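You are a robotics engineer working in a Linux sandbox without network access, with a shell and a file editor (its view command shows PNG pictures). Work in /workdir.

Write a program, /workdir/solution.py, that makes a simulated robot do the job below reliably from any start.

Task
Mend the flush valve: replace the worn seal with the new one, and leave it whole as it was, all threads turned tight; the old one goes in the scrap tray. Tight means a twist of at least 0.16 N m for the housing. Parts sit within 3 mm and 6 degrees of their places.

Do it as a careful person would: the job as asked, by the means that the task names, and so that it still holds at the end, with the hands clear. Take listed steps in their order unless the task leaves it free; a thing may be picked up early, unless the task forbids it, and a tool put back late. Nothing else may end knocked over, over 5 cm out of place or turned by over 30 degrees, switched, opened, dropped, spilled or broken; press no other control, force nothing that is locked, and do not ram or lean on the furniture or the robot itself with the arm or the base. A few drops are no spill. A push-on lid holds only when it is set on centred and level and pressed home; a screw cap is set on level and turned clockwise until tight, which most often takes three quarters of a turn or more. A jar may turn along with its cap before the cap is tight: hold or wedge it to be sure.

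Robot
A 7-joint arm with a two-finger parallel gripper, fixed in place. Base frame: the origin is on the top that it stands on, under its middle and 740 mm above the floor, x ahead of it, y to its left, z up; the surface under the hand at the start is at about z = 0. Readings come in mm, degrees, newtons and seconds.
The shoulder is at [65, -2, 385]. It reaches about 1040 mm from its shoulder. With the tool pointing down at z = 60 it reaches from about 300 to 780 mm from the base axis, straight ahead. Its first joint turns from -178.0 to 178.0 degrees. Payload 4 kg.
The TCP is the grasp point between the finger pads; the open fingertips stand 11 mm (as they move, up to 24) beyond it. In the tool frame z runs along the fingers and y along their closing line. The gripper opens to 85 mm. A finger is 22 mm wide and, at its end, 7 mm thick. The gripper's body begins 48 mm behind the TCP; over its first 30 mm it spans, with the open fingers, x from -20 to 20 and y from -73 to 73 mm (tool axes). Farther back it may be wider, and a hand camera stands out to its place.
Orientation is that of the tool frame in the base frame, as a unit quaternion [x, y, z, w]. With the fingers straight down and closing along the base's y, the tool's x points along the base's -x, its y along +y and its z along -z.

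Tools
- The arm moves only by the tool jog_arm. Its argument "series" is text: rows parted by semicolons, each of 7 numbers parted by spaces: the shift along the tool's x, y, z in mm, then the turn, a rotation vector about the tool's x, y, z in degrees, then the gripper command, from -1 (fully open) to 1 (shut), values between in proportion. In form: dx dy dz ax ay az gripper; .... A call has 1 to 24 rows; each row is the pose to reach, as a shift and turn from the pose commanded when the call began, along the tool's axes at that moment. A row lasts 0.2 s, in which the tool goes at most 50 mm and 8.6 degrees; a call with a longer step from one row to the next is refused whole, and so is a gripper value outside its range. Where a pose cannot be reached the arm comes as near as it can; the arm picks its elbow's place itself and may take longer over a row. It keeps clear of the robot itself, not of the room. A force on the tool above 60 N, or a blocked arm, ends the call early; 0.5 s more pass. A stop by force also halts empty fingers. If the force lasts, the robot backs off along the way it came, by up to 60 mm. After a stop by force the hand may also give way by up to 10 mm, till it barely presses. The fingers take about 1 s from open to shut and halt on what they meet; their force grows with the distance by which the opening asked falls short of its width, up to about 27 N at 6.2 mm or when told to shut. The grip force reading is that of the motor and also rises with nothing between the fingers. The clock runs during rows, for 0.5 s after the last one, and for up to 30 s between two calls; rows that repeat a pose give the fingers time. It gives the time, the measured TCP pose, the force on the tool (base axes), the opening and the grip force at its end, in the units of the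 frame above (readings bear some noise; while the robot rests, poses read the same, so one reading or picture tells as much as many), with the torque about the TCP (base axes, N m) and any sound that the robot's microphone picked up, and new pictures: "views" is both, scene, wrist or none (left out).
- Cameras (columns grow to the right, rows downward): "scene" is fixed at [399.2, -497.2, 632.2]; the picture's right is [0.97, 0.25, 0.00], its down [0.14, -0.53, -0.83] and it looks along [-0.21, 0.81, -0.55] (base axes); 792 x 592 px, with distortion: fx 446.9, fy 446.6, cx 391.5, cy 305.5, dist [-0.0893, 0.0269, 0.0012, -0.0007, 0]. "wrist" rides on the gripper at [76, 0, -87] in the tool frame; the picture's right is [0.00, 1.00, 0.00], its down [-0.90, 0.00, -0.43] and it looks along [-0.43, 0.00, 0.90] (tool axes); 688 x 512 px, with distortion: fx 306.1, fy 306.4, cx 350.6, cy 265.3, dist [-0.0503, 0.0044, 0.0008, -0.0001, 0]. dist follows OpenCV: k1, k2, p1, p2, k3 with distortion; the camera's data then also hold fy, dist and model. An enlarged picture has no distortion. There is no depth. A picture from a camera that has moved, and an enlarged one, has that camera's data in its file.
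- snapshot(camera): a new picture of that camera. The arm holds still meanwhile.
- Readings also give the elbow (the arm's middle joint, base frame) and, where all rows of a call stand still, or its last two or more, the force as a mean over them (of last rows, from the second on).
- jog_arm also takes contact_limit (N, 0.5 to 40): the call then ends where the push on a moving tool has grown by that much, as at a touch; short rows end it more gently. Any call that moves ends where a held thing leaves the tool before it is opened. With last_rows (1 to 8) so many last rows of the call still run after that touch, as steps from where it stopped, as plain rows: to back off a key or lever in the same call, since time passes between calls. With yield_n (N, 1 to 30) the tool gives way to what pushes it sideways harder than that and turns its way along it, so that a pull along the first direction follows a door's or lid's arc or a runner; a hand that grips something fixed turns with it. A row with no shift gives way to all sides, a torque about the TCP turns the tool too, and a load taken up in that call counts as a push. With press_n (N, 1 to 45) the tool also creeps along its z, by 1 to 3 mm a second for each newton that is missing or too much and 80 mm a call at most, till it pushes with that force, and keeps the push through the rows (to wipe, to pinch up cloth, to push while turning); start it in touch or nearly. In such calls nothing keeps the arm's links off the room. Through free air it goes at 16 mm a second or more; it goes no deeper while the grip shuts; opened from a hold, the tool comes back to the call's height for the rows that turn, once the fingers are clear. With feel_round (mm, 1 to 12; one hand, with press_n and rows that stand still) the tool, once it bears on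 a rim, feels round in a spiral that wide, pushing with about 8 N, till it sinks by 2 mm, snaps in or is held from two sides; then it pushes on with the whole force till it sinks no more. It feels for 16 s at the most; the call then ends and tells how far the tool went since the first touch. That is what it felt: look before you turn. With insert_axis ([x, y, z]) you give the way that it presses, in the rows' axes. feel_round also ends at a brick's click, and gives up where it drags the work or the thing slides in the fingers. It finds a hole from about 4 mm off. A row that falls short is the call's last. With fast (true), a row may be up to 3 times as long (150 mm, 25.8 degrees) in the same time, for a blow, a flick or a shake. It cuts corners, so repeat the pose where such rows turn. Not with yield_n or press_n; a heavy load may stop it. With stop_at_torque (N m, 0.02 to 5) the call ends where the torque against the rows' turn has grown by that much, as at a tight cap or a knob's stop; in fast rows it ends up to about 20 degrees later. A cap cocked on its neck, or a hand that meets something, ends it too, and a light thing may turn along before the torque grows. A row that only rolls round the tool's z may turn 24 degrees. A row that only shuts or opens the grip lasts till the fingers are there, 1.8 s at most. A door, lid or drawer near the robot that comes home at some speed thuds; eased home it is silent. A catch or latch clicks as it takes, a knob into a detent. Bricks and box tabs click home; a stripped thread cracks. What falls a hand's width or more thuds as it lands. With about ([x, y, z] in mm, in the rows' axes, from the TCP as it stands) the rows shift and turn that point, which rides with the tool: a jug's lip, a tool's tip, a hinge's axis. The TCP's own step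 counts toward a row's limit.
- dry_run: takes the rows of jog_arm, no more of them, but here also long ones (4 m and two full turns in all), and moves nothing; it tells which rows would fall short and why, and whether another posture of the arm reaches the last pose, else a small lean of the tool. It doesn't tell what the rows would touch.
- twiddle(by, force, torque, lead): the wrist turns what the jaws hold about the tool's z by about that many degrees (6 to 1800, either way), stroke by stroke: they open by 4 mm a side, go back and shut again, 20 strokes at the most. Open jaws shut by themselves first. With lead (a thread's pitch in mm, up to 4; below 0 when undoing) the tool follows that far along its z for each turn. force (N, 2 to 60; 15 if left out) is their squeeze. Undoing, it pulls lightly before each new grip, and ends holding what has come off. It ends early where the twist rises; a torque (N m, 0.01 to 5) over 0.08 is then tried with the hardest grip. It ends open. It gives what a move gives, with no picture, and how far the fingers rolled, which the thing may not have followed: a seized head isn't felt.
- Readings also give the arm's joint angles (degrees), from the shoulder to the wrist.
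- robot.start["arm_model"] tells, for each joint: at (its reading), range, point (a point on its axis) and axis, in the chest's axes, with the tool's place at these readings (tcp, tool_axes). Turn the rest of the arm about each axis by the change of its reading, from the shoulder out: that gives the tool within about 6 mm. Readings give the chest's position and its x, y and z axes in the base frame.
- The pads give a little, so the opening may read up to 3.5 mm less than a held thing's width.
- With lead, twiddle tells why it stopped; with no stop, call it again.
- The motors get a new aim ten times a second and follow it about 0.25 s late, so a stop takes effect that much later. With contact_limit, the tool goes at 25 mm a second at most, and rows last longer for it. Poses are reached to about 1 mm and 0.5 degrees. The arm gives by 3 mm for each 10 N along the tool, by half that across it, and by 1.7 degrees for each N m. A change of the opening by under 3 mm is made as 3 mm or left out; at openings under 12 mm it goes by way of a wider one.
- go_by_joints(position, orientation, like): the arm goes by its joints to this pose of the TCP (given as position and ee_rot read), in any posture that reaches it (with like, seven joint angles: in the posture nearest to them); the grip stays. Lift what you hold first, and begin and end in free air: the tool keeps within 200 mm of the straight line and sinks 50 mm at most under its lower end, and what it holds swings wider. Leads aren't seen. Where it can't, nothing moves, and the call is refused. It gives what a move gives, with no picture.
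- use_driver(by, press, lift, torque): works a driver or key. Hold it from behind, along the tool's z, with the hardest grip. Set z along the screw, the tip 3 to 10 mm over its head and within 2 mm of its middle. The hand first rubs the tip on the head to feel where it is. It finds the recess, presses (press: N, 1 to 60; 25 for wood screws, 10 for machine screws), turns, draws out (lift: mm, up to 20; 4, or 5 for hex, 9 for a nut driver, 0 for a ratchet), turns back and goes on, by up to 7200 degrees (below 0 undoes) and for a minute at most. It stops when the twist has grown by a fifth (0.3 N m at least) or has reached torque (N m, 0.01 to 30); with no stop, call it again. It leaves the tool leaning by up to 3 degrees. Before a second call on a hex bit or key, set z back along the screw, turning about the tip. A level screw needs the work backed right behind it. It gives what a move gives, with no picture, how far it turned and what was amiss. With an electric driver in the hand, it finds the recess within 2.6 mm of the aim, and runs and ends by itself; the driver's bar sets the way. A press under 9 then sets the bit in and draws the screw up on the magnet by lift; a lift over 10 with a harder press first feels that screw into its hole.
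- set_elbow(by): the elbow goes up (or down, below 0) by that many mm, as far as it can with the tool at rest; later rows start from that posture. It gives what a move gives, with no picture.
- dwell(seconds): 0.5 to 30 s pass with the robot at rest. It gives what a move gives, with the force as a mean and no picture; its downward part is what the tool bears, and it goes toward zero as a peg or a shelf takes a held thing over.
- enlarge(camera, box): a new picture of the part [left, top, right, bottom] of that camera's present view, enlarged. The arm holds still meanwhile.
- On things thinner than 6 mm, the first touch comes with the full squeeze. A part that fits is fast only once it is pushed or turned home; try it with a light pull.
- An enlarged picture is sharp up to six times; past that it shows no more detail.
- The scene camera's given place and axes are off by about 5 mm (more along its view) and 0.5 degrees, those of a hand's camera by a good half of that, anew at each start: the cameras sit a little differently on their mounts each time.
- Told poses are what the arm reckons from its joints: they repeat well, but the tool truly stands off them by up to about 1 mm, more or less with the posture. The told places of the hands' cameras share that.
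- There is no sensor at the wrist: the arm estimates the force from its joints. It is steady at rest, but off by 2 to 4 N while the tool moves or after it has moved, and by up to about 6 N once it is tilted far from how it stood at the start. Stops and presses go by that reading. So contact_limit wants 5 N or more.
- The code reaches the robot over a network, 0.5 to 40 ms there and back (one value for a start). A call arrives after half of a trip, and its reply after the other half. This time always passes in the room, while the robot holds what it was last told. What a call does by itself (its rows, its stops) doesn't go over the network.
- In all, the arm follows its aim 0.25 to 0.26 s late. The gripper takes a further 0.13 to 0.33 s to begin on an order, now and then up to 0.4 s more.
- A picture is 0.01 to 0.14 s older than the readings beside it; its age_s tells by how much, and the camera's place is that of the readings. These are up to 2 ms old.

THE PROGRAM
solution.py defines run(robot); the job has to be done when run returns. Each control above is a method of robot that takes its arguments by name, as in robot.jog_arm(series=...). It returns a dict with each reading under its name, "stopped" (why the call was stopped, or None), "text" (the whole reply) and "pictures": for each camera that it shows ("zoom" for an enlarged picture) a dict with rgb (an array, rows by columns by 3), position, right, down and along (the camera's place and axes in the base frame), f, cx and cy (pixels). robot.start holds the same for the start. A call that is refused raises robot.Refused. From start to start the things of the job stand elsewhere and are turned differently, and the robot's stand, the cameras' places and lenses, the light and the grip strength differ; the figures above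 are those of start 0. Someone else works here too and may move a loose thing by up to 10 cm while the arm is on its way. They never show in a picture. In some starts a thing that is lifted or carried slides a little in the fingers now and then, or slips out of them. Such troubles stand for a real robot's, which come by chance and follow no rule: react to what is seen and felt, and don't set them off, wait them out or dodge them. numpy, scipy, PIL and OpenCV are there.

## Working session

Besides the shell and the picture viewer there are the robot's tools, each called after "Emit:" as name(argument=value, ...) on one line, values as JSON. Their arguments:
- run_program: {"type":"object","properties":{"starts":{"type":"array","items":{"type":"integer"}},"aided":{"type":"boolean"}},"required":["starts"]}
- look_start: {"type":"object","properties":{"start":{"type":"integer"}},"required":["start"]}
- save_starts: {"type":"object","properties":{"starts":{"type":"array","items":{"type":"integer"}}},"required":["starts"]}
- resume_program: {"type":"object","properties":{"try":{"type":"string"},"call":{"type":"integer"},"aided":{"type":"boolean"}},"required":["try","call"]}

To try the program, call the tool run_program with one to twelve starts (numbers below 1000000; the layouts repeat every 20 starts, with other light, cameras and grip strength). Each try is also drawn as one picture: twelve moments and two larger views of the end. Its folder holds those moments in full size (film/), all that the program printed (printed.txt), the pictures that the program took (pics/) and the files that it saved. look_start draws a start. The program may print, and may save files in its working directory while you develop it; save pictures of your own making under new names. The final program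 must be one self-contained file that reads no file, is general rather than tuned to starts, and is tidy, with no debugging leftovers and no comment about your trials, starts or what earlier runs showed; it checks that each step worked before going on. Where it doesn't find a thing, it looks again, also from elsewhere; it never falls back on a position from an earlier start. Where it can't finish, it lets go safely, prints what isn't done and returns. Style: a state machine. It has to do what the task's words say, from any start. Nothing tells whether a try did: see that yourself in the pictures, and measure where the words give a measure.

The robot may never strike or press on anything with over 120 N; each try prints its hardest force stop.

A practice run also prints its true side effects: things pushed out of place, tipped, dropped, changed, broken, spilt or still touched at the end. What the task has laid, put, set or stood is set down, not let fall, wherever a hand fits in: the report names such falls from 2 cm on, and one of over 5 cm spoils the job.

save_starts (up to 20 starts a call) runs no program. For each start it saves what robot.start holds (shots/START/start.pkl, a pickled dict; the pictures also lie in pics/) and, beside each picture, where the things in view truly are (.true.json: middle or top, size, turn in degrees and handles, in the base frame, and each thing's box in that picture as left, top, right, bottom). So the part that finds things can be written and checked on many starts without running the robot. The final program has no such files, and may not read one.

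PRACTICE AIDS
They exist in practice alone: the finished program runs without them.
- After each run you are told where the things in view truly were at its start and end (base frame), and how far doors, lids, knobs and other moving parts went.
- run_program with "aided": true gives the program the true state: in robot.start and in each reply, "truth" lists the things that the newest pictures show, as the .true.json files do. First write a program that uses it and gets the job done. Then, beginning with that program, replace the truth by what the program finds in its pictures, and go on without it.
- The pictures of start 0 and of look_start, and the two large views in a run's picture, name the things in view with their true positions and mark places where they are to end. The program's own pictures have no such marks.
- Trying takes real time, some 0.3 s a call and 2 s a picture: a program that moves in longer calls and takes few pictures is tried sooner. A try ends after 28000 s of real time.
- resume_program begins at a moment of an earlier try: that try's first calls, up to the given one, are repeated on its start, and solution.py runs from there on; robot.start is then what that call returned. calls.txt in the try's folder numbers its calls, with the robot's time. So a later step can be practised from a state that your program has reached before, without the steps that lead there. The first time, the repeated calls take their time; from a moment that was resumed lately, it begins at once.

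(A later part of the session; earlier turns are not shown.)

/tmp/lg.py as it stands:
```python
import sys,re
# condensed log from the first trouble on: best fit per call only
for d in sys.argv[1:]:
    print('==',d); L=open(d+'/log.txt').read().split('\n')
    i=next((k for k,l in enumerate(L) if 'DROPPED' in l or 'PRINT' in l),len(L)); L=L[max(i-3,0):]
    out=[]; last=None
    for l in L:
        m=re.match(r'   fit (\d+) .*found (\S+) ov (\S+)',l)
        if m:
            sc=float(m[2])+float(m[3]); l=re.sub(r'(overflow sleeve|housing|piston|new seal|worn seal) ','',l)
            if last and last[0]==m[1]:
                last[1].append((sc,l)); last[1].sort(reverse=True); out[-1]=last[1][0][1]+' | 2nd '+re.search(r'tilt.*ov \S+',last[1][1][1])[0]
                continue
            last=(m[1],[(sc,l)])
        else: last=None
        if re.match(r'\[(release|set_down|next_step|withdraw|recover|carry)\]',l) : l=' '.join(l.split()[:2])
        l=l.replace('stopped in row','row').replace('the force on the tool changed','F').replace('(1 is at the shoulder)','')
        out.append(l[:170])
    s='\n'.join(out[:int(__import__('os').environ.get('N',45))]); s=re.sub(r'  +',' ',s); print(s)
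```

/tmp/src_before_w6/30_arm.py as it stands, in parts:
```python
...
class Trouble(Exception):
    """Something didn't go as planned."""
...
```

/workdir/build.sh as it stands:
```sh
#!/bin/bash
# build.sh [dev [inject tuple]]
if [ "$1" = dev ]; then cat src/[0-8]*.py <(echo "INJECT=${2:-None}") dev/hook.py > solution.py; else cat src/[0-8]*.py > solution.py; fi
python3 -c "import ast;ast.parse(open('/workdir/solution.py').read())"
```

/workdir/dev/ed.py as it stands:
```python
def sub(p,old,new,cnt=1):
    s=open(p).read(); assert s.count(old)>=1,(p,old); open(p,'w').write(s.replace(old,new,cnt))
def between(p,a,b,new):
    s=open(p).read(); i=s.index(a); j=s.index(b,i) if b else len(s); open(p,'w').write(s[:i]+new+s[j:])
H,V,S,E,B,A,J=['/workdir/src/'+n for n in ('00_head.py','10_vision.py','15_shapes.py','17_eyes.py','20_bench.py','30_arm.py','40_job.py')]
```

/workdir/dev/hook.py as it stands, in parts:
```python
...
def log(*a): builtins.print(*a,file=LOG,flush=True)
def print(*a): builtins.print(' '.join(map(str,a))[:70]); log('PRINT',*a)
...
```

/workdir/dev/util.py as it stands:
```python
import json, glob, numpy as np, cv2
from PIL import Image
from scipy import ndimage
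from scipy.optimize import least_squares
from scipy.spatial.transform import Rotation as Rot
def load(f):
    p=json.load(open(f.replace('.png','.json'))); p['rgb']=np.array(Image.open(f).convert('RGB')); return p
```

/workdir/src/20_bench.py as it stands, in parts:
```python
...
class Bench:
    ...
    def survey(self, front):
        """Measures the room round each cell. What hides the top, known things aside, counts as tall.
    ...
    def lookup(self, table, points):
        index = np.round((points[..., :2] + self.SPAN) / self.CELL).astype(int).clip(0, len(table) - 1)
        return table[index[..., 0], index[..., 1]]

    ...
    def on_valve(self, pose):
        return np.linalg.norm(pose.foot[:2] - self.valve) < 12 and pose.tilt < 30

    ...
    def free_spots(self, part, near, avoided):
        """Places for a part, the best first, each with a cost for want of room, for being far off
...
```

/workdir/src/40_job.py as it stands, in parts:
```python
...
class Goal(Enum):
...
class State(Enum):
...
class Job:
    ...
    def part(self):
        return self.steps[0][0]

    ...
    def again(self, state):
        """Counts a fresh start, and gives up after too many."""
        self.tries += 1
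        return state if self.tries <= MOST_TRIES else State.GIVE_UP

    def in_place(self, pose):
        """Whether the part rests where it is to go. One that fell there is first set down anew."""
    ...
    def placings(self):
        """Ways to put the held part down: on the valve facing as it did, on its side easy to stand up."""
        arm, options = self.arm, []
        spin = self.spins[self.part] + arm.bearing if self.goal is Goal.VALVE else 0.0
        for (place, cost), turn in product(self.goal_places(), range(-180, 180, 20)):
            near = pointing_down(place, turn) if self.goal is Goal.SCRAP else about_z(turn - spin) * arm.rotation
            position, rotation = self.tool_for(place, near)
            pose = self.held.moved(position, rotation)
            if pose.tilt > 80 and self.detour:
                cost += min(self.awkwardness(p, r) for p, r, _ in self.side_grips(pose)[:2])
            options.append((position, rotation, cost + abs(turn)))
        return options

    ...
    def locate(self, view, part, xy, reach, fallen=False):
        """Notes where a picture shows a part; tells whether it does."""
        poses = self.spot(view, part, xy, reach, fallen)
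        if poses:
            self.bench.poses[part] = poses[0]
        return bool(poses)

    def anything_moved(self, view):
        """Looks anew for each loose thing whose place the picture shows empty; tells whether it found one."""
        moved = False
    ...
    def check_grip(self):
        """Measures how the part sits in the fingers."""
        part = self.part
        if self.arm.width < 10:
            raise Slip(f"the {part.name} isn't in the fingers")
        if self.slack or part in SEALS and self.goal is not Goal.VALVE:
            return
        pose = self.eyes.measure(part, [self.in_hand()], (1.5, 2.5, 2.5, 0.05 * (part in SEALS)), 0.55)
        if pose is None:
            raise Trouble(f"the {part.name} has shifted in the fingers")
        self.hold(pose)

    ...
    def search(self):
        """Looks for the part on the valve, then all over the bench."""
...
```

```bash
cd /workdir; ./build.sh; cat /tmp/sp.py | head -50; cat /tmp/bm.py | head -40
```

```text
import sys
exec(open('/workdir/dev/lib.py').read())
class Fake: pass
def job_for(d):
    B=pickle.load(open(d+'/bench.pkl','rb')); b=Bench(); b.bare=B['bare']; b.valve=B['valve']
    P=dict(PARTS); P['scrap tray']=TRAY
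    b.poses={P[k]:Pose(v) for k,v in B['poses'].items()}; b.survey(np.array([200,-600.])); b.poses={}
    j=Job.__new__(Job); j.bench=b; return j
for a in sys.argv[1:]:
    if not a.isdigit(): d=a; FF=fits(d); j=job_for(d); continue
    F=[F for F in FF if F['n']==int(a)][0]; k=int(os.path.basename(F['f']).split('_')[0])
    W=sorted([f for f in glob.glob(d+'/pics/*_wrist.png') if int(os.path.basename(f).split('_')[0])<k])
    for f in W[-2:]:
        v=wview(f,85,F['tint'],F['mount']); part=F['part']
        ps=j.spot(v,part,F["guess"].point(part.height/2),int(os.environ.get("R",130)),True)
        print(d[-7:],os.path.basename(f),[(int(p.tilt),int(azimuth(p.axis)),round(float(overlap(v,part,p,v.hidden)),2)) for p in ps[:5]],ps[0].point(part.height/2) if ps else '')
import sys
exec(open('/workdir/dev/lib.py').read())
ims=[]
for d in sys.argv[2:]:
    B=pickle.load(open(d+'/bench.pkl','rb')); b=Bench(); b.bare=B['bare']; b.valve=B['valve']
    P=dict(PARTS); P['scrap tray']=TRAY
    b.poses={P[k]:Pose(v) for k,v in B['poses'].items()}; b.survey(np.array([200,-600.]))
    im=np.zeros(b.bare.shape+(3,),np.uint8); im[b.to_edge>0]=(70,70,70); im[b.bare]=(160,120,80); im[b.to_tall==0]=(200,0,0)
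    im[b.distance(b.valve)<42]=255; im[b.distance(np.zeros(2))<15]=(0,0,255)
    for p in (TRAY,NEW_SEAL): im[b.distance(b.poses[p].foot)<p.radius]=(255,160,0)
    ims.append(cv2.resize(im[::-1,::-1][5:135,35:175],None,fx=3,fy=3,interpolation=cv2.INTER_NEAREST))
grid(ims,3,sys.argv[1])
```

```bash
cd /workdir; cat dev/lib.py | head -12; cat > /tmp/park.py <<'EOF'
import sys,glob,pickle,json,os
import numpy as np
def load(srcdir):
    g={}; exec(''.join(open(f).read() for f in sorted(glob.glob(srcdir+'/[0-8]*.py'))),g); return g
for d in sorted(glob.glob('/workdir/runs/03[89]_start*'))[:20]:
    out=[]
    for src in ('/tmp/src_before_w6','/workdir/src'):
        g=load(src); B=pickle.load(open(d+'/bench.pkl','rb')); b=g['Bench'](); b.bare=B['bare']; b.valve=B['valve']
        P={p.name:p for p in (g['SLEEVE'],g['HOUSING'],g['PISTON'],g['NEW_SEAL'],g['WORN_SEAL'],g['TRAY'])}
        b.poses={P[k]:g['Pose'](v) for k,v in B['poses'].items()}
        j=json.load(open(sorted(glob.glob(d+'/pics/*scene.json'))[0]))
        b.survey(np.array(j['position']))
        r=[]
        for n in ('SLEEVE','HOUSING','PISTON'):
            p=g[n]; s,c=next(b.free_spots(p,b.valve,[])); 
            others=min(np.linalg.norm((s-q.foot)[:2]) for k,q in b.poses.items() if not b.on_valve(q))
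            b.poses[p]=g['Pose'](s)
            cor=min(np.linalg.norm(np.linspace(b.valve,b.poses[e].foot[:2],30)-s[:2],axis=1).min() for e in (g['TRAY'],g['NEW_SEAL']))
            r.append('e%3d t%3d c%3d o%3d v%3d'%(b.lookup(b.to_edge,s),b.lookup(b.to_tall,s),cor,others,np.linalg.norm(s[:2]-b.valve)))
        out.append(' | '.join(r))
    print(d[-2:],out[0]); 
    if out[0]!=out[1]: print('->',out[1])
EOF
python3 /tmp/park.py
```

```text
import sys, pickle, json, glob, os
sys.path.insert(0,'/workdir/dev')
from util import load
from PIL import Image
for f in sorted(glob.glob('/workdir/src/[0-8]*.py')): exec(compile(open(f).read(),f,'exec'))
def shot(i):
    s=pickle.load(open(f'/workdir/shots/{i}/start.pkl','rb')); d={}
    for c in ('scene','wrist'):
        for t in json.load(open(f'/workdir/shots/{i}/pics/000_{c}.true.json'))['things']: d[t['name']]=t
    return s,d
def grid(ims,cols,out,scale=1):
    ims=[cv2.resize(i,None,fx=scale,fy=scale,interpolation=cv2.INTER_AREA) for i in ims]
32 e260 t190 c130 o310 v130 | e210 t158 c 73 o180 v140 | e150 t300 c132 o120 v132
-> e260 t190 c130 o310 v130 | e190 t136 c 93 o202 v144 | e150 t300 c132 o120 v132
33 e260 t234 c131 o188 v131 | e200 t120 c 88 o143 v141 | e160 t128 c134 o116 v134
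34 e250 t194 c129 o348 v129 | e200 t280 c 61 o129 v139 | e180 t120 c 81 o139 v133
-> e250 t194 c129 o348 v129 | e170 t310 c 97 o170 v140 | e164 t300 c131 o120 v131
35 e260 t228 c129 o303 v129 | e160 t315 c 45 o129 v138 | e150 t330 c133 o125 v133
-> e260 t228 c129 o303 v129 | e150 t330 c139 o120 v139 | e170 t114 c145 o114 v145
36 e220 t172 c128 o200 v128 | e250 t110 c 57 o127 v129 | e120 t280 c125 o117 v174
-> e220 t172 c128 o200 v128 | e120 t280 c125 o117 v174 | e250 t110 c 57 o127 v129
37 e176 t128 c 99 o141 v130 | e127 t201 c148 o117 v148 | e240 t120 c242 o116 v246
38 e270 t200 c120 o147 v129 | e180 t288 c104 o129 v137 | e190 t120 c217 o114 v217
39 e270 t120 c 62 o131 v130 | e210 t130 c141 o259 v141 | e190 t243 c132 o150 v132
-> e210 t126 c132 o321 v132 | e180 t245 c138 o160 v138 | e270 t117 c 67 o130 v140
40 e200 t156 c133 o261 v133 | e130 t240 c138 o206 v138 | e130 t321 c122 o120 v138
41 e180 t123 c133 o291 v133 | e140 t260 c136 o186 v139 | e210 t114 c 53 o125 v128
42 e160 t325 c114 o134 v131 | e120 t235 c135 o117 v135 | e180 t117 c129 o205 v129
43 e240 t251 c  9 o136 v132 | e140 t337 c116 o122 v138 | e170 t117 c 69 o136 v131
-> e160 t322 c 93 o230 v132 | e130 t241 c139 o141 v139 | e170 t117 c 69 o136 v131
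44 e250 t200 c129 o199 v129 | e170 t120 c 93 o126 v138 | e180 t107 c124 o111 v124
45 e260 t238 c130 o286 v130 | e180 t288 c138 o117 v138 | e150 t136 c134 o125 v134
46 e251 t126 c130 o301 v130 | e240 t120 c 23 o132 v132 | e150 t225 c127 o125 v134
-> e251 t126 c130 o301 v130 | e150 t228 c135 o120 v140 | e160 t237 c221 o114 v221
47 e230 t120 c 81 o131 v134 | e150 t130 c140 o224 v140 | e160 t240 c131 o177 v133
48 e240 t120 c130 o290 v130 | e130 t231 c135 o120 v140 | e240 t107 c 73 o127 v122
49 e260 t228 c130 o249 v130 | e220 t120 c 93 o143 v141 | e170 t114 c138 o117 v138
50 e240 t174 c129 o304 v129 | e169 t187 c143 o128 v143 | e134 t313 c110 o149 v132
51 e247 t161 c129 o243 v129 | e219 t134 c 29 o148 v139 | e169 t192 c123 o122 v133
-> e247 t161 c129 o243 v129 | e162 t187 c132 o128 v143 | e233 t120 c 42 o159 v137
```

```bash
cd /workdir; ./build.sh dev
```

```text
(no output)
```

Emit:
run_program(starts=[56,57,58,59,60,61,62,63,64,65,66,67])

```text
start 56: the program ran to its end; ended at 461 s after 352 calls; force stops 0; side effects: none; picture: runs/043_start56/film.png
truly, at the start (base frame, mm): new seal middle [550.0, -94.0, 7.0], turned -35.0 degrees; piston middle [500.0, 55.0, 115.0], turned 0.0 degrees; overflow sleeve middle [500.0, 55.0, 174.0], turned 0.0 degrees; housing middle [500.0, 55.0, 90.0], turned 0.0 degrees; worn seal middle [500.0, 55.0, 49.0], turned 0.0 degrees; scrap top [709.0, -42.0, 4.0], turned 27.0 degrees; leaflet middle [600.0, 261.0, 133.0], turned -4.0 degrees
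truly, at the end (base frame, mm): new seal middle [500.0, 55.0, 49.0], turned -29.0 degrees; piston middle [500.0, 55.0, 115.0], turned 0.0 degrees; overflow sleeve middle [500.0, 55.0, 174.0], turned 0.0 degrees; housing middle [500.0, 55.0, 90.0], turned 0.0 degrees; worn seal middle [710.0, -40.0, 11.0], turned -39.0 degrees; scrap top [710.0, -42.0, 4.0], turned 27.0 degrees; leaflet middle [600.0, 261.0, 133.0], turned -4.0 degrees; scrap tray middle [710.0, -42.0, 13.0], turned 27.0 degrees
grasp: the fingers didn't come down on the new seal's disc

start 57: the program ran to its end; ended at 403 s after 298 calls; force stops 0; side effects: none; picture: runs/043_start57/film.png
truly, at the start (base frame, mm): new seal middle [374.0, 511.0, 7.0], turned 133.0 degrees; piston middle [385.0, 322.0, 115.0], turned 45.0 degrees; overflow sleeve middle [385.0, 322.0, 174.0], turned 45.0 degrees; housing middle [385.0, 322.0, 90.0], turned 45.0 degrees; scrap top [548.0, 487.0, 4.0], turned -163.0 degrees
truly, at the end (base frame, mm): piston middle [385.0, 321.0, 115.0], turned 45.0 degrees; overflow sleeve middle [385.0, 322.0, 174.0], turned 44.0 degrees; housing middle [385.0, 322.0, 90.0], turned 46.0 degrees; worn seal middle [550.0, 487.0, 11.0], turned 47.0 degrees; scrap top [548.0, 487.0, 4.0], turned -163.0 degrees; scrap tray middle [548.0, 487.0, 13.0], turned -163.0 degrees; leaflet middle [258.0, 646.0, 133.0], turned 35.0 degrees

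start 58: the program ran to its end; ended at 377 s after 279 calls; force stops 0; side effects: none; picture: runs/043_start58/film.png
truly, at the start (base frame, mm): new seal middle [452.0, -16.0, 7.0], turned 164.0 degrees; piston middle [500.0, 105.0, 115.0], turned 0.0 degrees; overflow sleeve middle [500.0, 105.0, 174.0], turned 0.0 degrees; housing middle [500.0, 105.0, 90.0], turned 0.0 degrees; worn seal middle [500.0, 105.0, 49.0], turned 0.0 degrees; scrap top [665.0, 122.0, 4.0], turned -27.0 degrees; leaflet middle [530.0, 389.0, 133.0], turned -2.0 degrees
truly, at the end (base frame, mm): new seal middle [500.0, 104.0, 49.0], turned 163.0 degrees; piston middle [499.0, 104.0, 115.0], turned 0.0 degrees; overflow sleeve middle [500.0, 105.0, 174.0], turned 0.0 degrees; housing middle [500.0, 105.0, 90.0], turned 1.0 degrees; worn seal middle [672.0, 118.0, 11.0], turned -1.0 degrees; scrap top [667.0, 122.0, 4.0], turned -27.0 degrees; scrap tray middle [667.0, 122.0, 13.0], turned -27.0 degrees; leaflet middle [530.0, 389.0, 133.0], turned -2.0 degrees

start 59: the program ran to its end; ended at 382 s after 286 calls; force stops 0; side effects: none; picture: runs/043_start59/film.png
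truly, at the start (base frame, mm): new seal middle [591.0, -119.0, 7.0], turned 40.0 degrees; piston middle [450.0, 5.0, 115.0], turned 0.0 degrees; overflow sleeve middle [450.0, 5.0, 174.0], turned 0.0 degrees; housing middle [450.0, 5.0, 90.0], turned 0.0 degrees; worn seal middle [450.0, 5.0, 49.0], turned 0.0 degrees; scrap top [741.0, -149.0, 4.0], turned 2.0 degrees; leaflet middle [511.0, 252.0, 133.0], turned -18.0 degrees
truly, at the end (base frame, mm): new seal middle [450.0, 5.0, 49.0], turned 36.0 degrees; piston middle [450.0, 5.0, 115.0], turned -4.0 degrees; overflow sleeve middle [451.0, 5.0, 174.0], turned 0.0 degrees; housing middle [450.0, 5.0, 90.0], turned -1.0 degrees; worn seal middle [736.0, -150.0, 11.0], turned 139.0 degrees; scrap top [743.0, -149.0, 4.0], turned 2.0 degrees; leaflet middle [511.0, 252.0, 133.0], turned -18.0 degrees

start 60: the program ran to its end; ended at 377 s after 281 calls; force stops 0; side effects: none; picture: runs/043_start60/film.png
truly, at the start (base frame, mm): new seal middle [538.0, 97.0, 7.0], turned -89.0 degrees; piston middle [400.0, 105.0, 115.0], turned 0.0 degrees; overflow sleeve middle [400.0, 105.0, 174.0], turned 0.0 degrees; housing middle [400.0, 105.0, 90.0], turned 0.0 degrees; worn seal middle [400.0, 105.0, 49.0], turned 0.0 degrees; scrap top [648.0, 123.0, 4.0], turned 166.0 degrees; leaflet middle [573.0, 423.0, 133.0], turned 11.0 degrees
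truly, at the end (base frame, mm): piston middle [400.0, 105.0, 115.0], turned 3.0 degrees; overflow sleeve middle [400.0, 105.0, 174.0], turned 0.0 degrees; housing middle [400.0, 105.0, 90.0], turned 5.0 degrees; worn seal middle [650.0, 123.0, 11.0], turned -4.0 degrees; scrap top [649.0, 123.0, 4.0], turned 166.0 degrees; scrap tray middle [649.0, 123.0, 13.0], turned 166.0 degrees; leaflet middle [573.0, 423.0, 133.0], turned 11.0 degrees

start 61: the program ran to its end; ended at 377 s after 281 calls; force stops 0; side effects: none; picture: runs/043_start61/film.png
truly, at the start (base frame, mm): new seal middle [538.0, 28.0, 7.0], turned -84.0 degrees; piston middle [400.0, 105.0, 115.0], turned 0.0 degrees; overflow sleeve middle [400.0, 105.0, 174.0], turned 0.0 degrees; housing middle [400.0, 105.0, 90.0], turned 0.0 degrees; worn seal middle [400.0, 105.0, 49.0], turned 0.0 degrees; scrap top [731.0, 80.0, 4.0], turned 31.0 degrees; leaflet middle [493.0, 367.0, 133.0], turned -10.0 degrees
truly, at the end (base frame, mm): piston middle [400.0, 105.0, 115.0], turned 0.0 degrees; overflow sleeve middle [401.0, 105.0, 174.0], turned 0.0 degrees; housing middle [400.0, 105.0, 90.0], turned 1.0 degrees; worn seal middle [733.0, 81.0, 11.0], turned 21.0 degrees; scrap top [731.0, 80.0, 4.0], turned 31.0 degrees; leaflet middle [493.0, 367.0, 133.0], turned -10.0 degrees

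start 62: the program ran to its end; ended at 398 s after 300 calls; force stops 0; side effects: none; picture: runs/043_start62/film.png
truly, at the start (base frame, mm): new seal middle [485.0, 87.0, 7.0], turned 132.0 degrees; piston middle [350.0, 55.0, 115.0], turned 0.0 degrees; overflow sleeve middle [350.0, 55.0, 174.0], turned 0.0 degrees; housing middle [350.0, 55.0, 90.0], turned 0.0 degrees; worn seal middle [350.0, 55.0, 49.0], turned 0.0 degrees; scrap top [627.0, 153.0, 4.0], turned -26.0 degrees
truly, at the end (base frame, mm): new seal middle [350.0, 55.0, 49.0], turned 133.0 degrees; piston middle [350.0, 56.0, 115.0], turned 0.0 degrees; overflow sleeve middle [350.0, 55.0, 174.0], turned 0.0 degrees; housing middle [350.0, 55.0, 90.0], turned 1.0 degrees; worn seal middle [626.0, 153.0, 11.0], turned 5.0 degrees; scrap top [627.0, 152.0, 4.0], turned -26.0 degrees; leaflet middle [411.0, 368.0, 133.0], turned -7.0 degrees; scrap tray middle [627.0, 152.0, 13.0], turned -26.0 degrees

start 63: the program ran to its end; ended at 363 s after 272 calls; force stops 0; side effects: none; picture: runs/043_start63/film.png
truly, at the start (base frame, mm): new seal middle [733.0, 7.0, 7.0], turned 179.0 degrees; piston middle [400.0, 55.0, 115.0], turned 0.0 degrees; overflow sleeve middle [400.0, 55.0, 174.0], turned 0.0 degrees; housing middle [400.0, 55.0, 90.0], turned 0.0 degrees; worn seal middle [400.0, 55.0, 49.0], turned 0.0 degrees; scrap top [609.0, 136.0, 4.0], turned 174.0 degrees; leaflet middle [454.0, 362.0, 133.0], turned 9.0 degrees; scrap tray middle [609.0, 136.0, 13.0], turned 174.0 degrees
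truly, at the end (base frame, mm): new seal middle [400.0, 55.0, 49.0], turned 179.0 degrees; piston middle [400.0, 54.0, 115.0], turned 0.0 degrees; overflow sleeve middle [400.0, 54.0, 174.0], turned -1.0 degrees; housing middle [400.0, 55.0, 90.0], turned 1.0 degrees; worn seal middle [608.0, 137.0, 11.0], turned 4.0 degrees; scrap top [610.0, 137.0, 4.0], turned 174.0 degrees; scrap tray middle [610.0, 137.0, 13.0], turned 174.0 degrees; leaflet middle [454.0, 362.0, 133.0], turned 9.0 degrees

start 64: the program ran to its end; ended at 381 s after 279 calls; force stops 0; side effects: none; picture: runs/043_start64/film.png
truly, at the start (base frame, mm): new seal middle [520.0, -129.0, 7.0], turned -93.0 degrees; piston middle [500.0, 5.0, 115.0], turned 0.0 degrees; overflow sleeve middle [500.0, 5.0, 174.0], turned 0.0 degrees; housing middle [500.0, 5.0, 90.0], turned 0.0 degrees; worn seal middle [500.0, 5.0, 49.0], turned 0.0 degrees; scrap top [682.0, 25.0, 4.0], turned -60.0 degrees
truly, at the end (base frame, mm): piston middle [500.0, 5.0, 115.0], turned 0.0 degrees; overflow sleeve middle [500.0, 5.0, 174.0], turned 1.0 degrees; housing middle [500.0, 5.0, 90.0], turned 1.0 degrees; worn seal middle [686.0, 17.0, 11.0], turned 0.0 degrees; scrap top [683.0, 25.0, 4.0], turned -60.0 degrees; scrap tray middle [683.0, 25.0, 13.0], turned -60.0 degrees; leaflet middle [529.0, 313.0, 133.0], turned 6.0 degrees

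start 65: the program ran to its end; ended at 387 s after 282 calls; force stops 0; side effects: none; picture: runs/043_start65/film.png
truly, at the start (base frame, mm): new seal middle [642.0, -14.0, 7.0], turned -25.0 degrees; piston middle [500.0, 55.0, 115.0], turned 0.0 degrees; overflow sleeve middle [500.0, 55.0, 174.0], turned 0.0 degrees; housing middle [500.0, 55.0, 90.0], turned 0.0 degrees; worn seal middle [500.0, 55.0, 49.0], turned 0.0 degrees; scrap top [839.0, 87.0, 4.0], turned 19.0 degrees
truly, at the end (base frame, mm): piston middle [500.0, 55.0, 115.0], turned 0.0 degrees; overflow sleeve middle [500.0, 55.0, 174.0], turned 0.0 degrees; housing middle [500.0, 55.0, 90.0], turned 2.0 degrees; worn seal middle [845.0, 88.0, 11.0], turned 179.0 degrees; scrap top [838.0, 87.0, 4.0], turned 19.0 degrees; leaflet middle [740.0, 327.0, 133.0], turned 17.0 degrees

start 66: the program ran to its end; ended at 411 s after 318 calls; force stops 0; side effects: none; picture: runs/043_start66/film.png
truly, at the start (base frame, mm): new seal middle [675.0, -53.0, 7.0], turned 52.0 degrees; piston middle [550.0, 105.0, 115.0], turned 0.0 degrees; overflow sleeve middle [550.0, 105.0, 174.0], turned 0.0 degrees; housing middle [550.0, 105.0, 90.0], turned 0.0 degrees; worn seal middle [550.0, 105.0, 49.0], turned 0.0 degrees; scrap top [805.0, 7.0, 4.0], turned 167.0 degrees
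truly, at the end (base frame, mm): new seal middle [550.0, 105.0, 49.0], turned 46.0 degrees; piston middle [549.0, 105.0, 115.0], turned 0.0 degrees; overflow sleeve middle [550.0, 105.0, 174.0], turned -20.0 degrees; housing middle [550.0, 105.0, 90.0], turned 1.0 degrees; worn seal middle [814.0, 5.0, 11.0], turned -10.0 degrees; scrap top [805.0, 7.0, 4.0], turned 167.0 degrees; leaflet middle [669.0, 290.0, 133.0], turned -6.0 degrees; scrap tray middle [805.0, 7.0, 13.0], turned 167.0 degrees
carry: the new seal has shifted in the fingers

start 67: the program ran to its end; ended at 368 s after 285 calls; force stops 0; side effects: none; picture: runs/043_start67/film.png
truly, at the start (base frame, mm): new seal middle [504.0, -89.0, 7.0], turned -174.0 degrees; piston middle [400.0, 5.0, 115.0], turned 0.0 degrees; overflow sleeve middle [400.0, 5.0, 174.0], turned 0.0 degrees; housing middle [400.0, 5.0, 90.0], turned 0.0 degrees; worn seal middle [400.0, 5.0, 49.0], turned 0.0 degrees; scrap top [624.0, -91.0, 4.0], turned -47.0 degrees
truly, at the end (base frame, mm): new seal middle [400.0, 5.0, 49.0], turned -180.0 degrees; piston middle [400.0, 5.0, 115.0], turned -1.0 degrees; overflow sleeve middle [401.0, 5.0, 174.0], turned 0.0 degrees; housing middle [400.0, 5.0, 90.0], turned 3.0 degrees; worn seal middle [629.0, -95.0, 11.0], turned -11.0 degrees; scrap top [625.0, -91.0, 4.0], turned -47.0 degrees; scrap tray middle [625.0, -91.0, 13.0], turned -47.0 degrees; leaflet middle [642.0, 252.0, 133.0], turned -1.0 degrees
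```

```bash
cd /workdir; N=45 python3 /tmp/lg.py runs/043_start56 runs/043_start66; for s in 57 60 61 64 65; do echo == $s; grep -A1 "\[verify\].*new seal" runs/043_start$s/log.txt | cut -c1-150; done; grep -h "twiddle.* 700" runs/043_start*/log.txt | cut -c1-140
```

```text
== runs/043_start56
 fit 160 [537.4 -82.8 6.3] moved [-3.5 4.2 -0.2] tilt 0.1 az -38 found 0.98 ov 0.99
[grasp] 160 t=195.9 new seal [549.8 -95.5 57.3] w 85.0 j7 -39.0
 ! 168 203.1 [537.6, -83.1, 23.2] row 5: F 30.4
PRINT grasp: the fingers didn't come down on the new seal's disc
[recover] 168
[search] 171 t=207.8 new seal [537.6 -83.2 243.8] w 85.0 j7 -40.2
 fit 174 [502.9 55.0 57.7] moved [ 3.9 0.2 -2.8] tilt 4.3 az 179 found 0.51 ov 0.00 | 2nd tilt 3.0 az 42 found 0.43 ov 0.00
[approach] 177 t=219.1 new seal [596.8 -92.4 430.0] w 85.0 j7 -0.1
 fit 182 [492.4 -39.2 5.9] moved [-1.1 -1.6 -3.0] tilt 0.6 az 9 found 0.98 ov 0.98 | 2nd tilt 48.0 az 40 found 0.55 ov 0.97
[grasp] 182 t=223.3 new seal [497.3 -42.5 91.1] w 85.0 j7 30.7
 ! 187 234.3 [502.3, -46.3, 29.6] row 5: F 29.7
[lift] 189 t=236.2 new seal [501.7 -44.8 30.9] w 16.8 j7 -13.5
[carry] 190
[set_down] 194
 ! 199 243.1 [500.7, -112.8, 30.5] row 5: F 16.1
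[release] 199
[approach] 202 t=246.8 new seal [ 501.1 -112.7 60.4] w 85.0 j7 1.0
 fit 206 [ 490.0 -110.0 5.8] moved [-0.3 0.3 -0.7] tilt 0.7 az -41 found 0.92 ov 0.99 | 2nd tilt 177.2 az 8 found 0.59 ov 0.92
[grasp] 206 t=248.2 new seal [ 495.8 -113.5 78.1] w 85.0 j7 -6.1
 ! 214 258.3 [496.3, -112.9, 29.7] row 6: F 30.1
[lift] 216 t=260.2 new seal [ 496.5 -112.6 30.7] w 18.5 j7 -5.7
[carry] 217
[set_down] 221
 ! 224 265.4 [547.0, -83.7, 30.4] row 5: F 18.5
[release] 224
[approach] 227 t=269.2 new seal [546.5 -83.1 60.0] w 85.0 j7 -10.2
 fit 231 [540.1 -80.7 5.9] moved [-2.2 0.5 -8.0] tilt 0.4 az -31 found 0.99 ov 0.98 | 2nd tilt 0.8 az -48 found 0.99 ov 0.98
[grasp] 231 t=271.1 new seal [540.9 -80.5 78.9] w 85.0 j7 -31.9
 ! 239 281.2 [540.2, -81.2, 27.1] row 5: F 30.1
[lift] 241 t=283.2 new seal [540.8 -80.3 28.4] w 18.9 j7 -30.6
[carry] 242
 fit 245 [539.5 -80.1 87.9] moved [-0.3 -0.1 -0.3] tilt 1.1 az -82 found 0.98 ov 0.97
 fit 248 [499.8 54.7 87.8] moved [0.6 0.3 0.0] tilt 0.8 az -141 found 0.97 ov 0.97
[insert] 249 t=287.6 new seal [499.5 54.4 110.7] w 18.9 j7 -60.0
[release] 251
[verify] 254 t=311.6 new seal [493.8 52.5 110.4] w 85.0 j7 -60.0
 fit 255 [498.8 54.4 47.7] moved [-0.3 -0.5 -0.8] tilt 0.2 az -44 found 0.84 ov 0.89
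[next_step] 255
[approach] 255 t=311.6 piston [493.8 52.5 110.4] w 85.0 j7 -60.0
 fit 260 [630.0 60.1 69.1] moved [-2.9 -3.5 0.1] tilt 0.3 az 3 found 0.98 ov 0.82
[grasp] 260 t=315.5 piston [630.0 60.9 183.0] w 85.0 j7 0.1
[lift] 269 t=324.9 piston [630.3 60.1 122.9] w 22.0 j7 0.2
[carry] 270
 fit 273 [630.1 59.7 150.9] moved [ 0.4 -0.5 0.3] tilt 0.6 az -16 found 0.94 ov 0.74
 fit 276 [499.4 54.7 152.0] moved [ 0.1 0.7 -0.4] tilt 0.3 az -45 found 0.87 ov 0.83
== runs/043_start66
[lift] 165 t=195.0 new seal [657.1 -42.9 27.9] w 14.3 j7 -0.6
[carry] 166
 fit 169 [655.5 -43.6 90.4] moved [-1.6 -0.8 1.9] tilt 0.5 az 3 found 0.04 ov 0.30
PRINT carry: the new seal has shifted in the fingers
[recover] 169
[carry] 169
[set_down] 173
 ! 177 204.2 [661.6, -39.7, 24.0] row 13: F 14.3
[release] 177
[approach] 180 t=208.1 new seal [659.6 -40.1 57.6] w 85.1 j7 -0.6
[approach] 183 t=210.7 new seal [662.0 -39.0 78.6] w 85.1 j7 -62.2
 fit 189 [624.2 -26.6 6.0] moved [-0.1 0.1 -0.5] tilt 0.7 az -7 found 0.97 ov 0.98 | 2nd tilt 175.7 az -55 found 0.67 ov 0.93
[grasp] 189 t=216.5 new seal [624.8 -26.8 78.3] w 85.1 j7 0.5
 ! 197 226.4 [624.1, -26.5, 27.3] row 5: F 30.4
[lift] 199 t=228.8 new seal [624.0 -26.6 28.2] w 18.7 j7 0.5
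[carry] 200
 fit 203 [624.5 -27.6 88.9] moved [-0.3 -0.7 -0.3] tilt 0.4 az 29 found 1.00 ov 0.98
 fit 206 [548.7 104.3 87.6] moved [ 0.1 0.0 -0.2] tilt 0.2 az 66 found 0.99 ov 0.98
[insert] 207 t=233.3 new seal [548.5 104.9 110.3] w 18.7 j7 -13.1
[release] 212
[verify] 215 t=259.6 new seal [546.7 109.1 110.5] w 85.1 j7 -13.6
 fit 216 [549.0 105.0 48.0] moved [-0.5 0.6 -0.5] tilt 0.4 az -33 found 0.82 ov 0.90
[next_step] 216
[approach] 216 t=259.6 piston [546.7 109.1 110.5] w 85.1 j7 -13.6
 fit 221 [350.5 8.9 69.1] moved [-3.3 0.7 0.1] tilt 0.2 az 3 found 0.99 ov 0.82
[grasp] 221 t=262.5 piston [351.1 10.7 183.9] w 85.1 j7 -0.1
[lift] 230 t=271.9 piston [350.0 9.5 122.2] w 22.0 j7 -0.5
[carry] 231
 fit 234 [350.5 8.8 152.1] moved [-0.1 -0.3 0.4] tilt 0.4 az 23 found 0.95 ov 0.74
 fit 237 [550.0 103.9 149.9] moved [ 0.4 -0.1 -0.5] tilt 0.3 az -52 found 0.89 ov 0.78
[insert] 238 t=277.1 piston [549.2 103.9 203.1] w 22.0 j7 -10.0
 ! 242 281.7 [548.7, 104.7, 167.9] row 7: F 22.0
[release] 242
[verify] 245 t=285.6 piston [547.9 105.1 228.7] w 85.1 j7 -10.2
 fit 246 [549.4 104.9 115.6] moved [-0.2 0.4 0.6] tilt 0.2 az -1 found 0.97 ov 0.83
[next_step] 246
[approach] 246 t=285.6 housing [547.9 105.1 228.7] w 85.1 j7 -10.2
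 fit 251 [470.9 -10.0 59.6] moved [-1.3 -0.9 0.1] tilt 0.0 az -36 found 0.92 ov 0.92
[grasp] 251 t=288.0 housing [470.4 -9.9 163.5] w 85.1 j7 0.6
[lift] 260 t=296.9 housing [470.3 -10.0 112.8] w 58.1 j7 1.0
[carry] 261
 fit 264 [470.5 -10.7 256.5] moved [-0.2 -0.4 -0.1] tilt 0.1 az -24 found 0.99 ov 0.87
 fit 267 [549.2 103.9 254.3] moved [ 0.3 -0.0 0.1] tilt 0.2 az 95 found 0.97 ov 0.76
[insert] 268 t=302.3 housing [548.5 104.6 307.4] w 58.1 j7 -22.9
 ! 274 312.8 [549.3, 104.9, 149.0] row 11: F 58.1
== 57
[verify] 194 t=245.9 new seal [381.9 314.9 109.4] w 85.2 j7 3.2
   fit 195 new seal [385.2 320.5  48.3] moved [-0.0 -0.7 -0.2] tilt 0.3 az 80 found 0.84 ov 0.90
== 60
[verify] 181 t=228.4 new seal [401.5 101.9 112.7] w 85.2 j7 -15.8
   fit 182 new seal [400.2 104.6  48.4] moved [ 0.3 -0.5 -0.1] tilt 0.3 az 23 found 0.83 ov 0.89
== 61
[verify] 180 t=227.8 new seal [401.5 108.6 111.7] w 84.7 j7 -35.0
   fit 181 new seal [399.4 105.9  48.3] moved [-0.1  0.7 -0.2] tilt 0.3 az -31 found 0.83 ov 0.89
== 64
[verify] 175 t=226.1 new seal [497.4   8.6 110.5] w 85.2 j7 -10.8
   fit 176 new seal [499.7   5.5  48.1] moved [-0.3  0.1 -0.4] tilt 0.6 az -34 found 0.83 ov 0.90
== 65
[verify] 181 t=236.9 new seal [496.5  54.1 110.4] w 84.7 j7 -19.0
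   fit 182 new seal [499.2  54.6  47.7] moved [-0.4 -0.2 -0.8] tilt 0.2 az -3 found 0.83 ov 0.90
   twiddle 318 700 532.0 the twist at the wrist rose to the torque asked for [499.6, 55.2, 142.5] 72.1
   twiddle 319 700 1.0 the twist at the wrist rose to the torque asked for [499.6, 55.5, 142.7] 72.1
   twiddle 261 700 531.0 the twist at the wrist rose to the torque asked for [385.0, 322.0, 143.9] 72.0
   twiddle 262 700 1.0 the twist at the wrist rose to the torque asked for [385.3, 322.2, 143.8] 72.0
   twiddle 241 700 532.0 the twist at the wrist rose to the torque asked for [500.1, 105.6, 143.2] 72.0
   twiddle 242 700 1.0 the twist at the wrist rose to the torque asked for [500.4, 106.1, 143.4] 72.0
   twiddle 249 700 531.0 the twist at the wrist rose to the torque asked for [450.2, 5.4, 142.9] 72.1
   twiddle 250 700 2.0 the twist at the wrist rose to the torque asked for [450.4, 5.4, 143.4] 72.1
   twiddle 244 700 526.0 the twist at the wrist rose to the torque asked for [400.4, 105.3, 142.6] 72.0
   twiddle 245 700 1.0 the twist at the wrist rose to the torque asked for [400.3, 105.7, 143.0] 72.0
   twiddle 244 700 526.0 the twist at the wrist rose to the torque asked for [399.6, 105.7, 141.7] 72.1
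   twiddle 245 700 1.0 the twist at the wrist rose to the torque asked for [400.0, 105.7, 141.8] 72.1
   twiddle 266 700 526.0 the twist at the wrist rose to the torque asked for [349.9, 53.8, 142.8] 72.0
   twiddle 267 700 1.0 the twist at the wrist rose to the torque asked for [349.7, 54.1, 143.0] 72.0
   twiddle 236 700 536.0 the twist at the wrist rose to the torque asked for [399.8, 55.1, 142.5] 72.1
   twiddle 237 700 1.0 the twist at the wrist rose to the torque asked for [399.7, 55.5, 142.7] 72.1
   twiddle 241 700 531.0 the twist at the wrist rose to the torque asked for [499.9, 4.4, 142.3] 72.0
   twiddle 242 700 1.0 the twist at the wrist rose to the torque asked for [499.8, 5.2, 142.8] 72.0
   twiddle 246 700 541.0 the twist at the wrist rose to the torque asked for [499.0, 55.6, 142.2] 71.9
   twiddle 247 700 1.0 the twist at the wrist rose to the torque asked for [499.7, 56.1, 142.5] 71.9
   twiddle 280 700 522.0 the twist at the wrist rose to the torque asked for [549.7, 104.8, 142.8] 71.9
   twiddle 281 700 2.0 the twist at the wrist rose to the torque asked for [550.0, 104.8, 143.3] 71.9
   twiddle 250 700 545.0 the twist at the wrist rose to the torque asked for [399.6, 5.2, 142.2] 72.2
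   twiddle 251 700 1.0 the twist at the wrist rose to the torque asked for [399.9, 5.6, 142.3] 72.5
```

View /workdir/runs/043_start56/film.png

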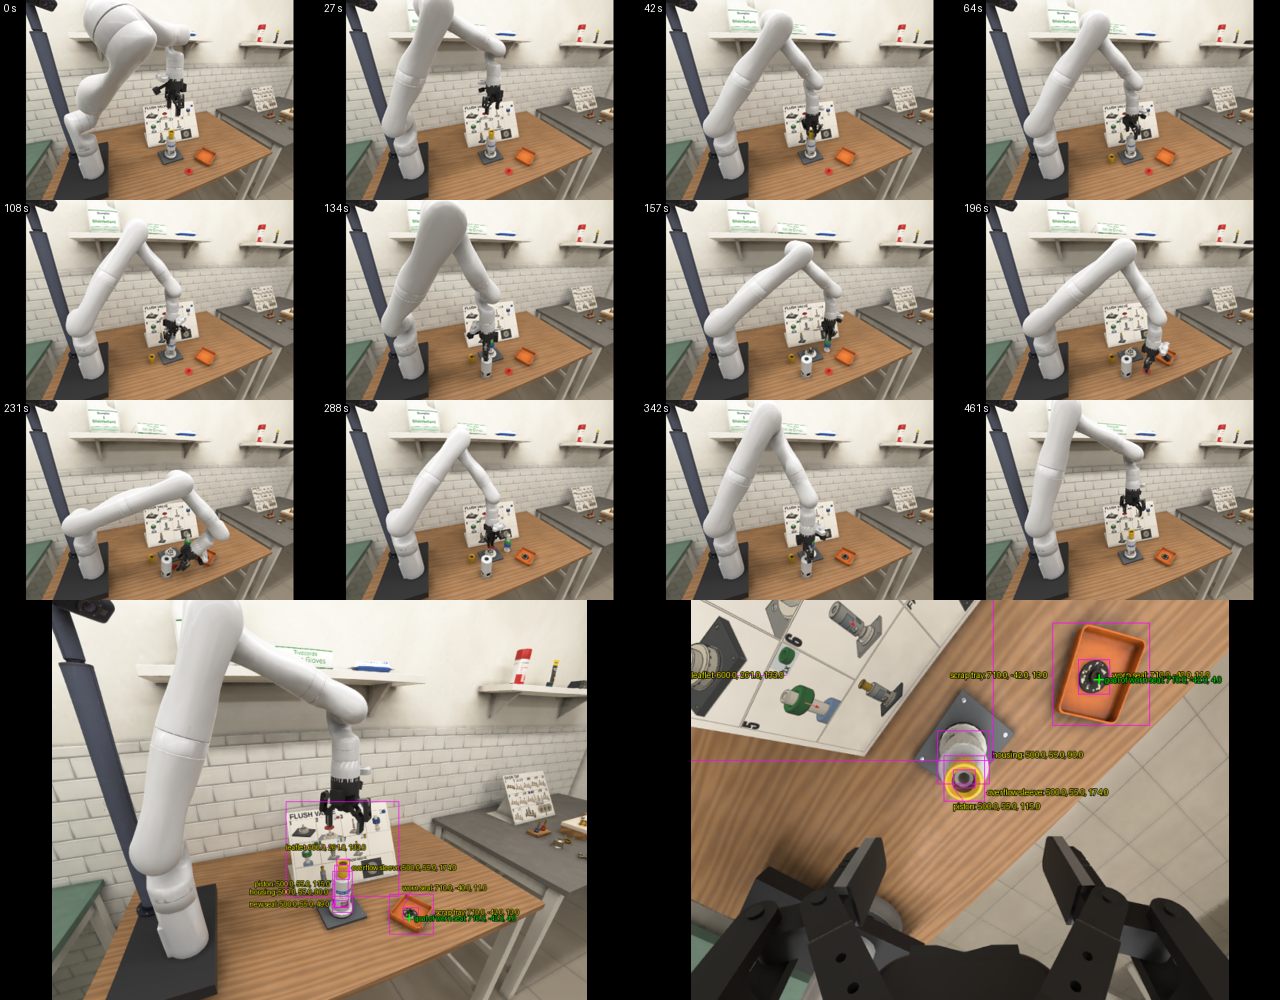

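```bash
cd /workdir; python3 - <<'EOF'
import re,glob,numpy as np
# how far the first close measure of each off-valve part is from where it was noted
for d in sorted(glob.glob('/workdir/runs/0[34][893]_start*')):
    if not d.split('/')[-1][:3] in ('038','039','043'): continue
    L=open(d+'/log.txt').read().split('\n')
    f=[l for l in L if l.startswith('   found')][0]
    m=re.search(r"'new seal': array\(\[([^\]]*)\]",f); p=np.array([float(x) for x in m.group(1).split(',')])
    l=[l for l in L if re.match(r'   fit \d+ new seal',l)][0]
    q=np.array([float(x) for x in re.search(r'\[([^\]]*)\]',l).group(1).split()])
    print(d[-2:],'%.1f'%np.linalg.norm((p-q)[:2]),end='; ')
EOF
```

```text
32 6.2; 33 3.1; 34 2.2; 35 2.3; 36 1.1; 37 3.8; 38 5.1; 39 1.8; 40 1.9; 41 0.9; 42 5.7; 43 3.9; 44 1.8; 45 5.0; 46 4.4; 47 1.9; 48 2.5; 49 2.6; 50 3.1; 51 5.7; 52 3.4; 53 3.7; 54 2.1; 55 2.1; 56 17.0; 57 4.6; 58 4.5; 59 3.8; 60 2.0; 61 1.0; 62 4.0; 63 1.6; 64 2.4; 65 3.6; 66 21.2; 67 2.6; 
```

```bash
cd /workdir; python3 - <<'EOF'
exec(open('/workdir/dev/ed.py').read())
sub(J,'''        bench.poses[part] = pose
        return State.NEXT_STEP if self.in_place(pose) else State.GRASP
''','''        bench.poses[part] = pose
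        if not self.fallen and np.linalg.norm((pose.foot - known.foot)[:2]) > 8:
            return self.again(State.APPROACH)       # it has moved, and may be moving still
        return State.NEXT_STEP if self.in_place(pose) else State.GRASP
''')
sub(J,'''            options.append((position, rotation, cost + abs(turn)))
''','''            options.append((position, rotation, cost + abs(turn) * (5 if self.goal is Goal.VALVE else 1)))
''')
sub(J,'''            raise Trouble(f"the {part.name} has shifted in the fingers")''','''            raise Trouble(f"the {part.name} doesn't sit in the fingers as it should")''')
EOF
./build.sh dev
```

```text
(no output)
```

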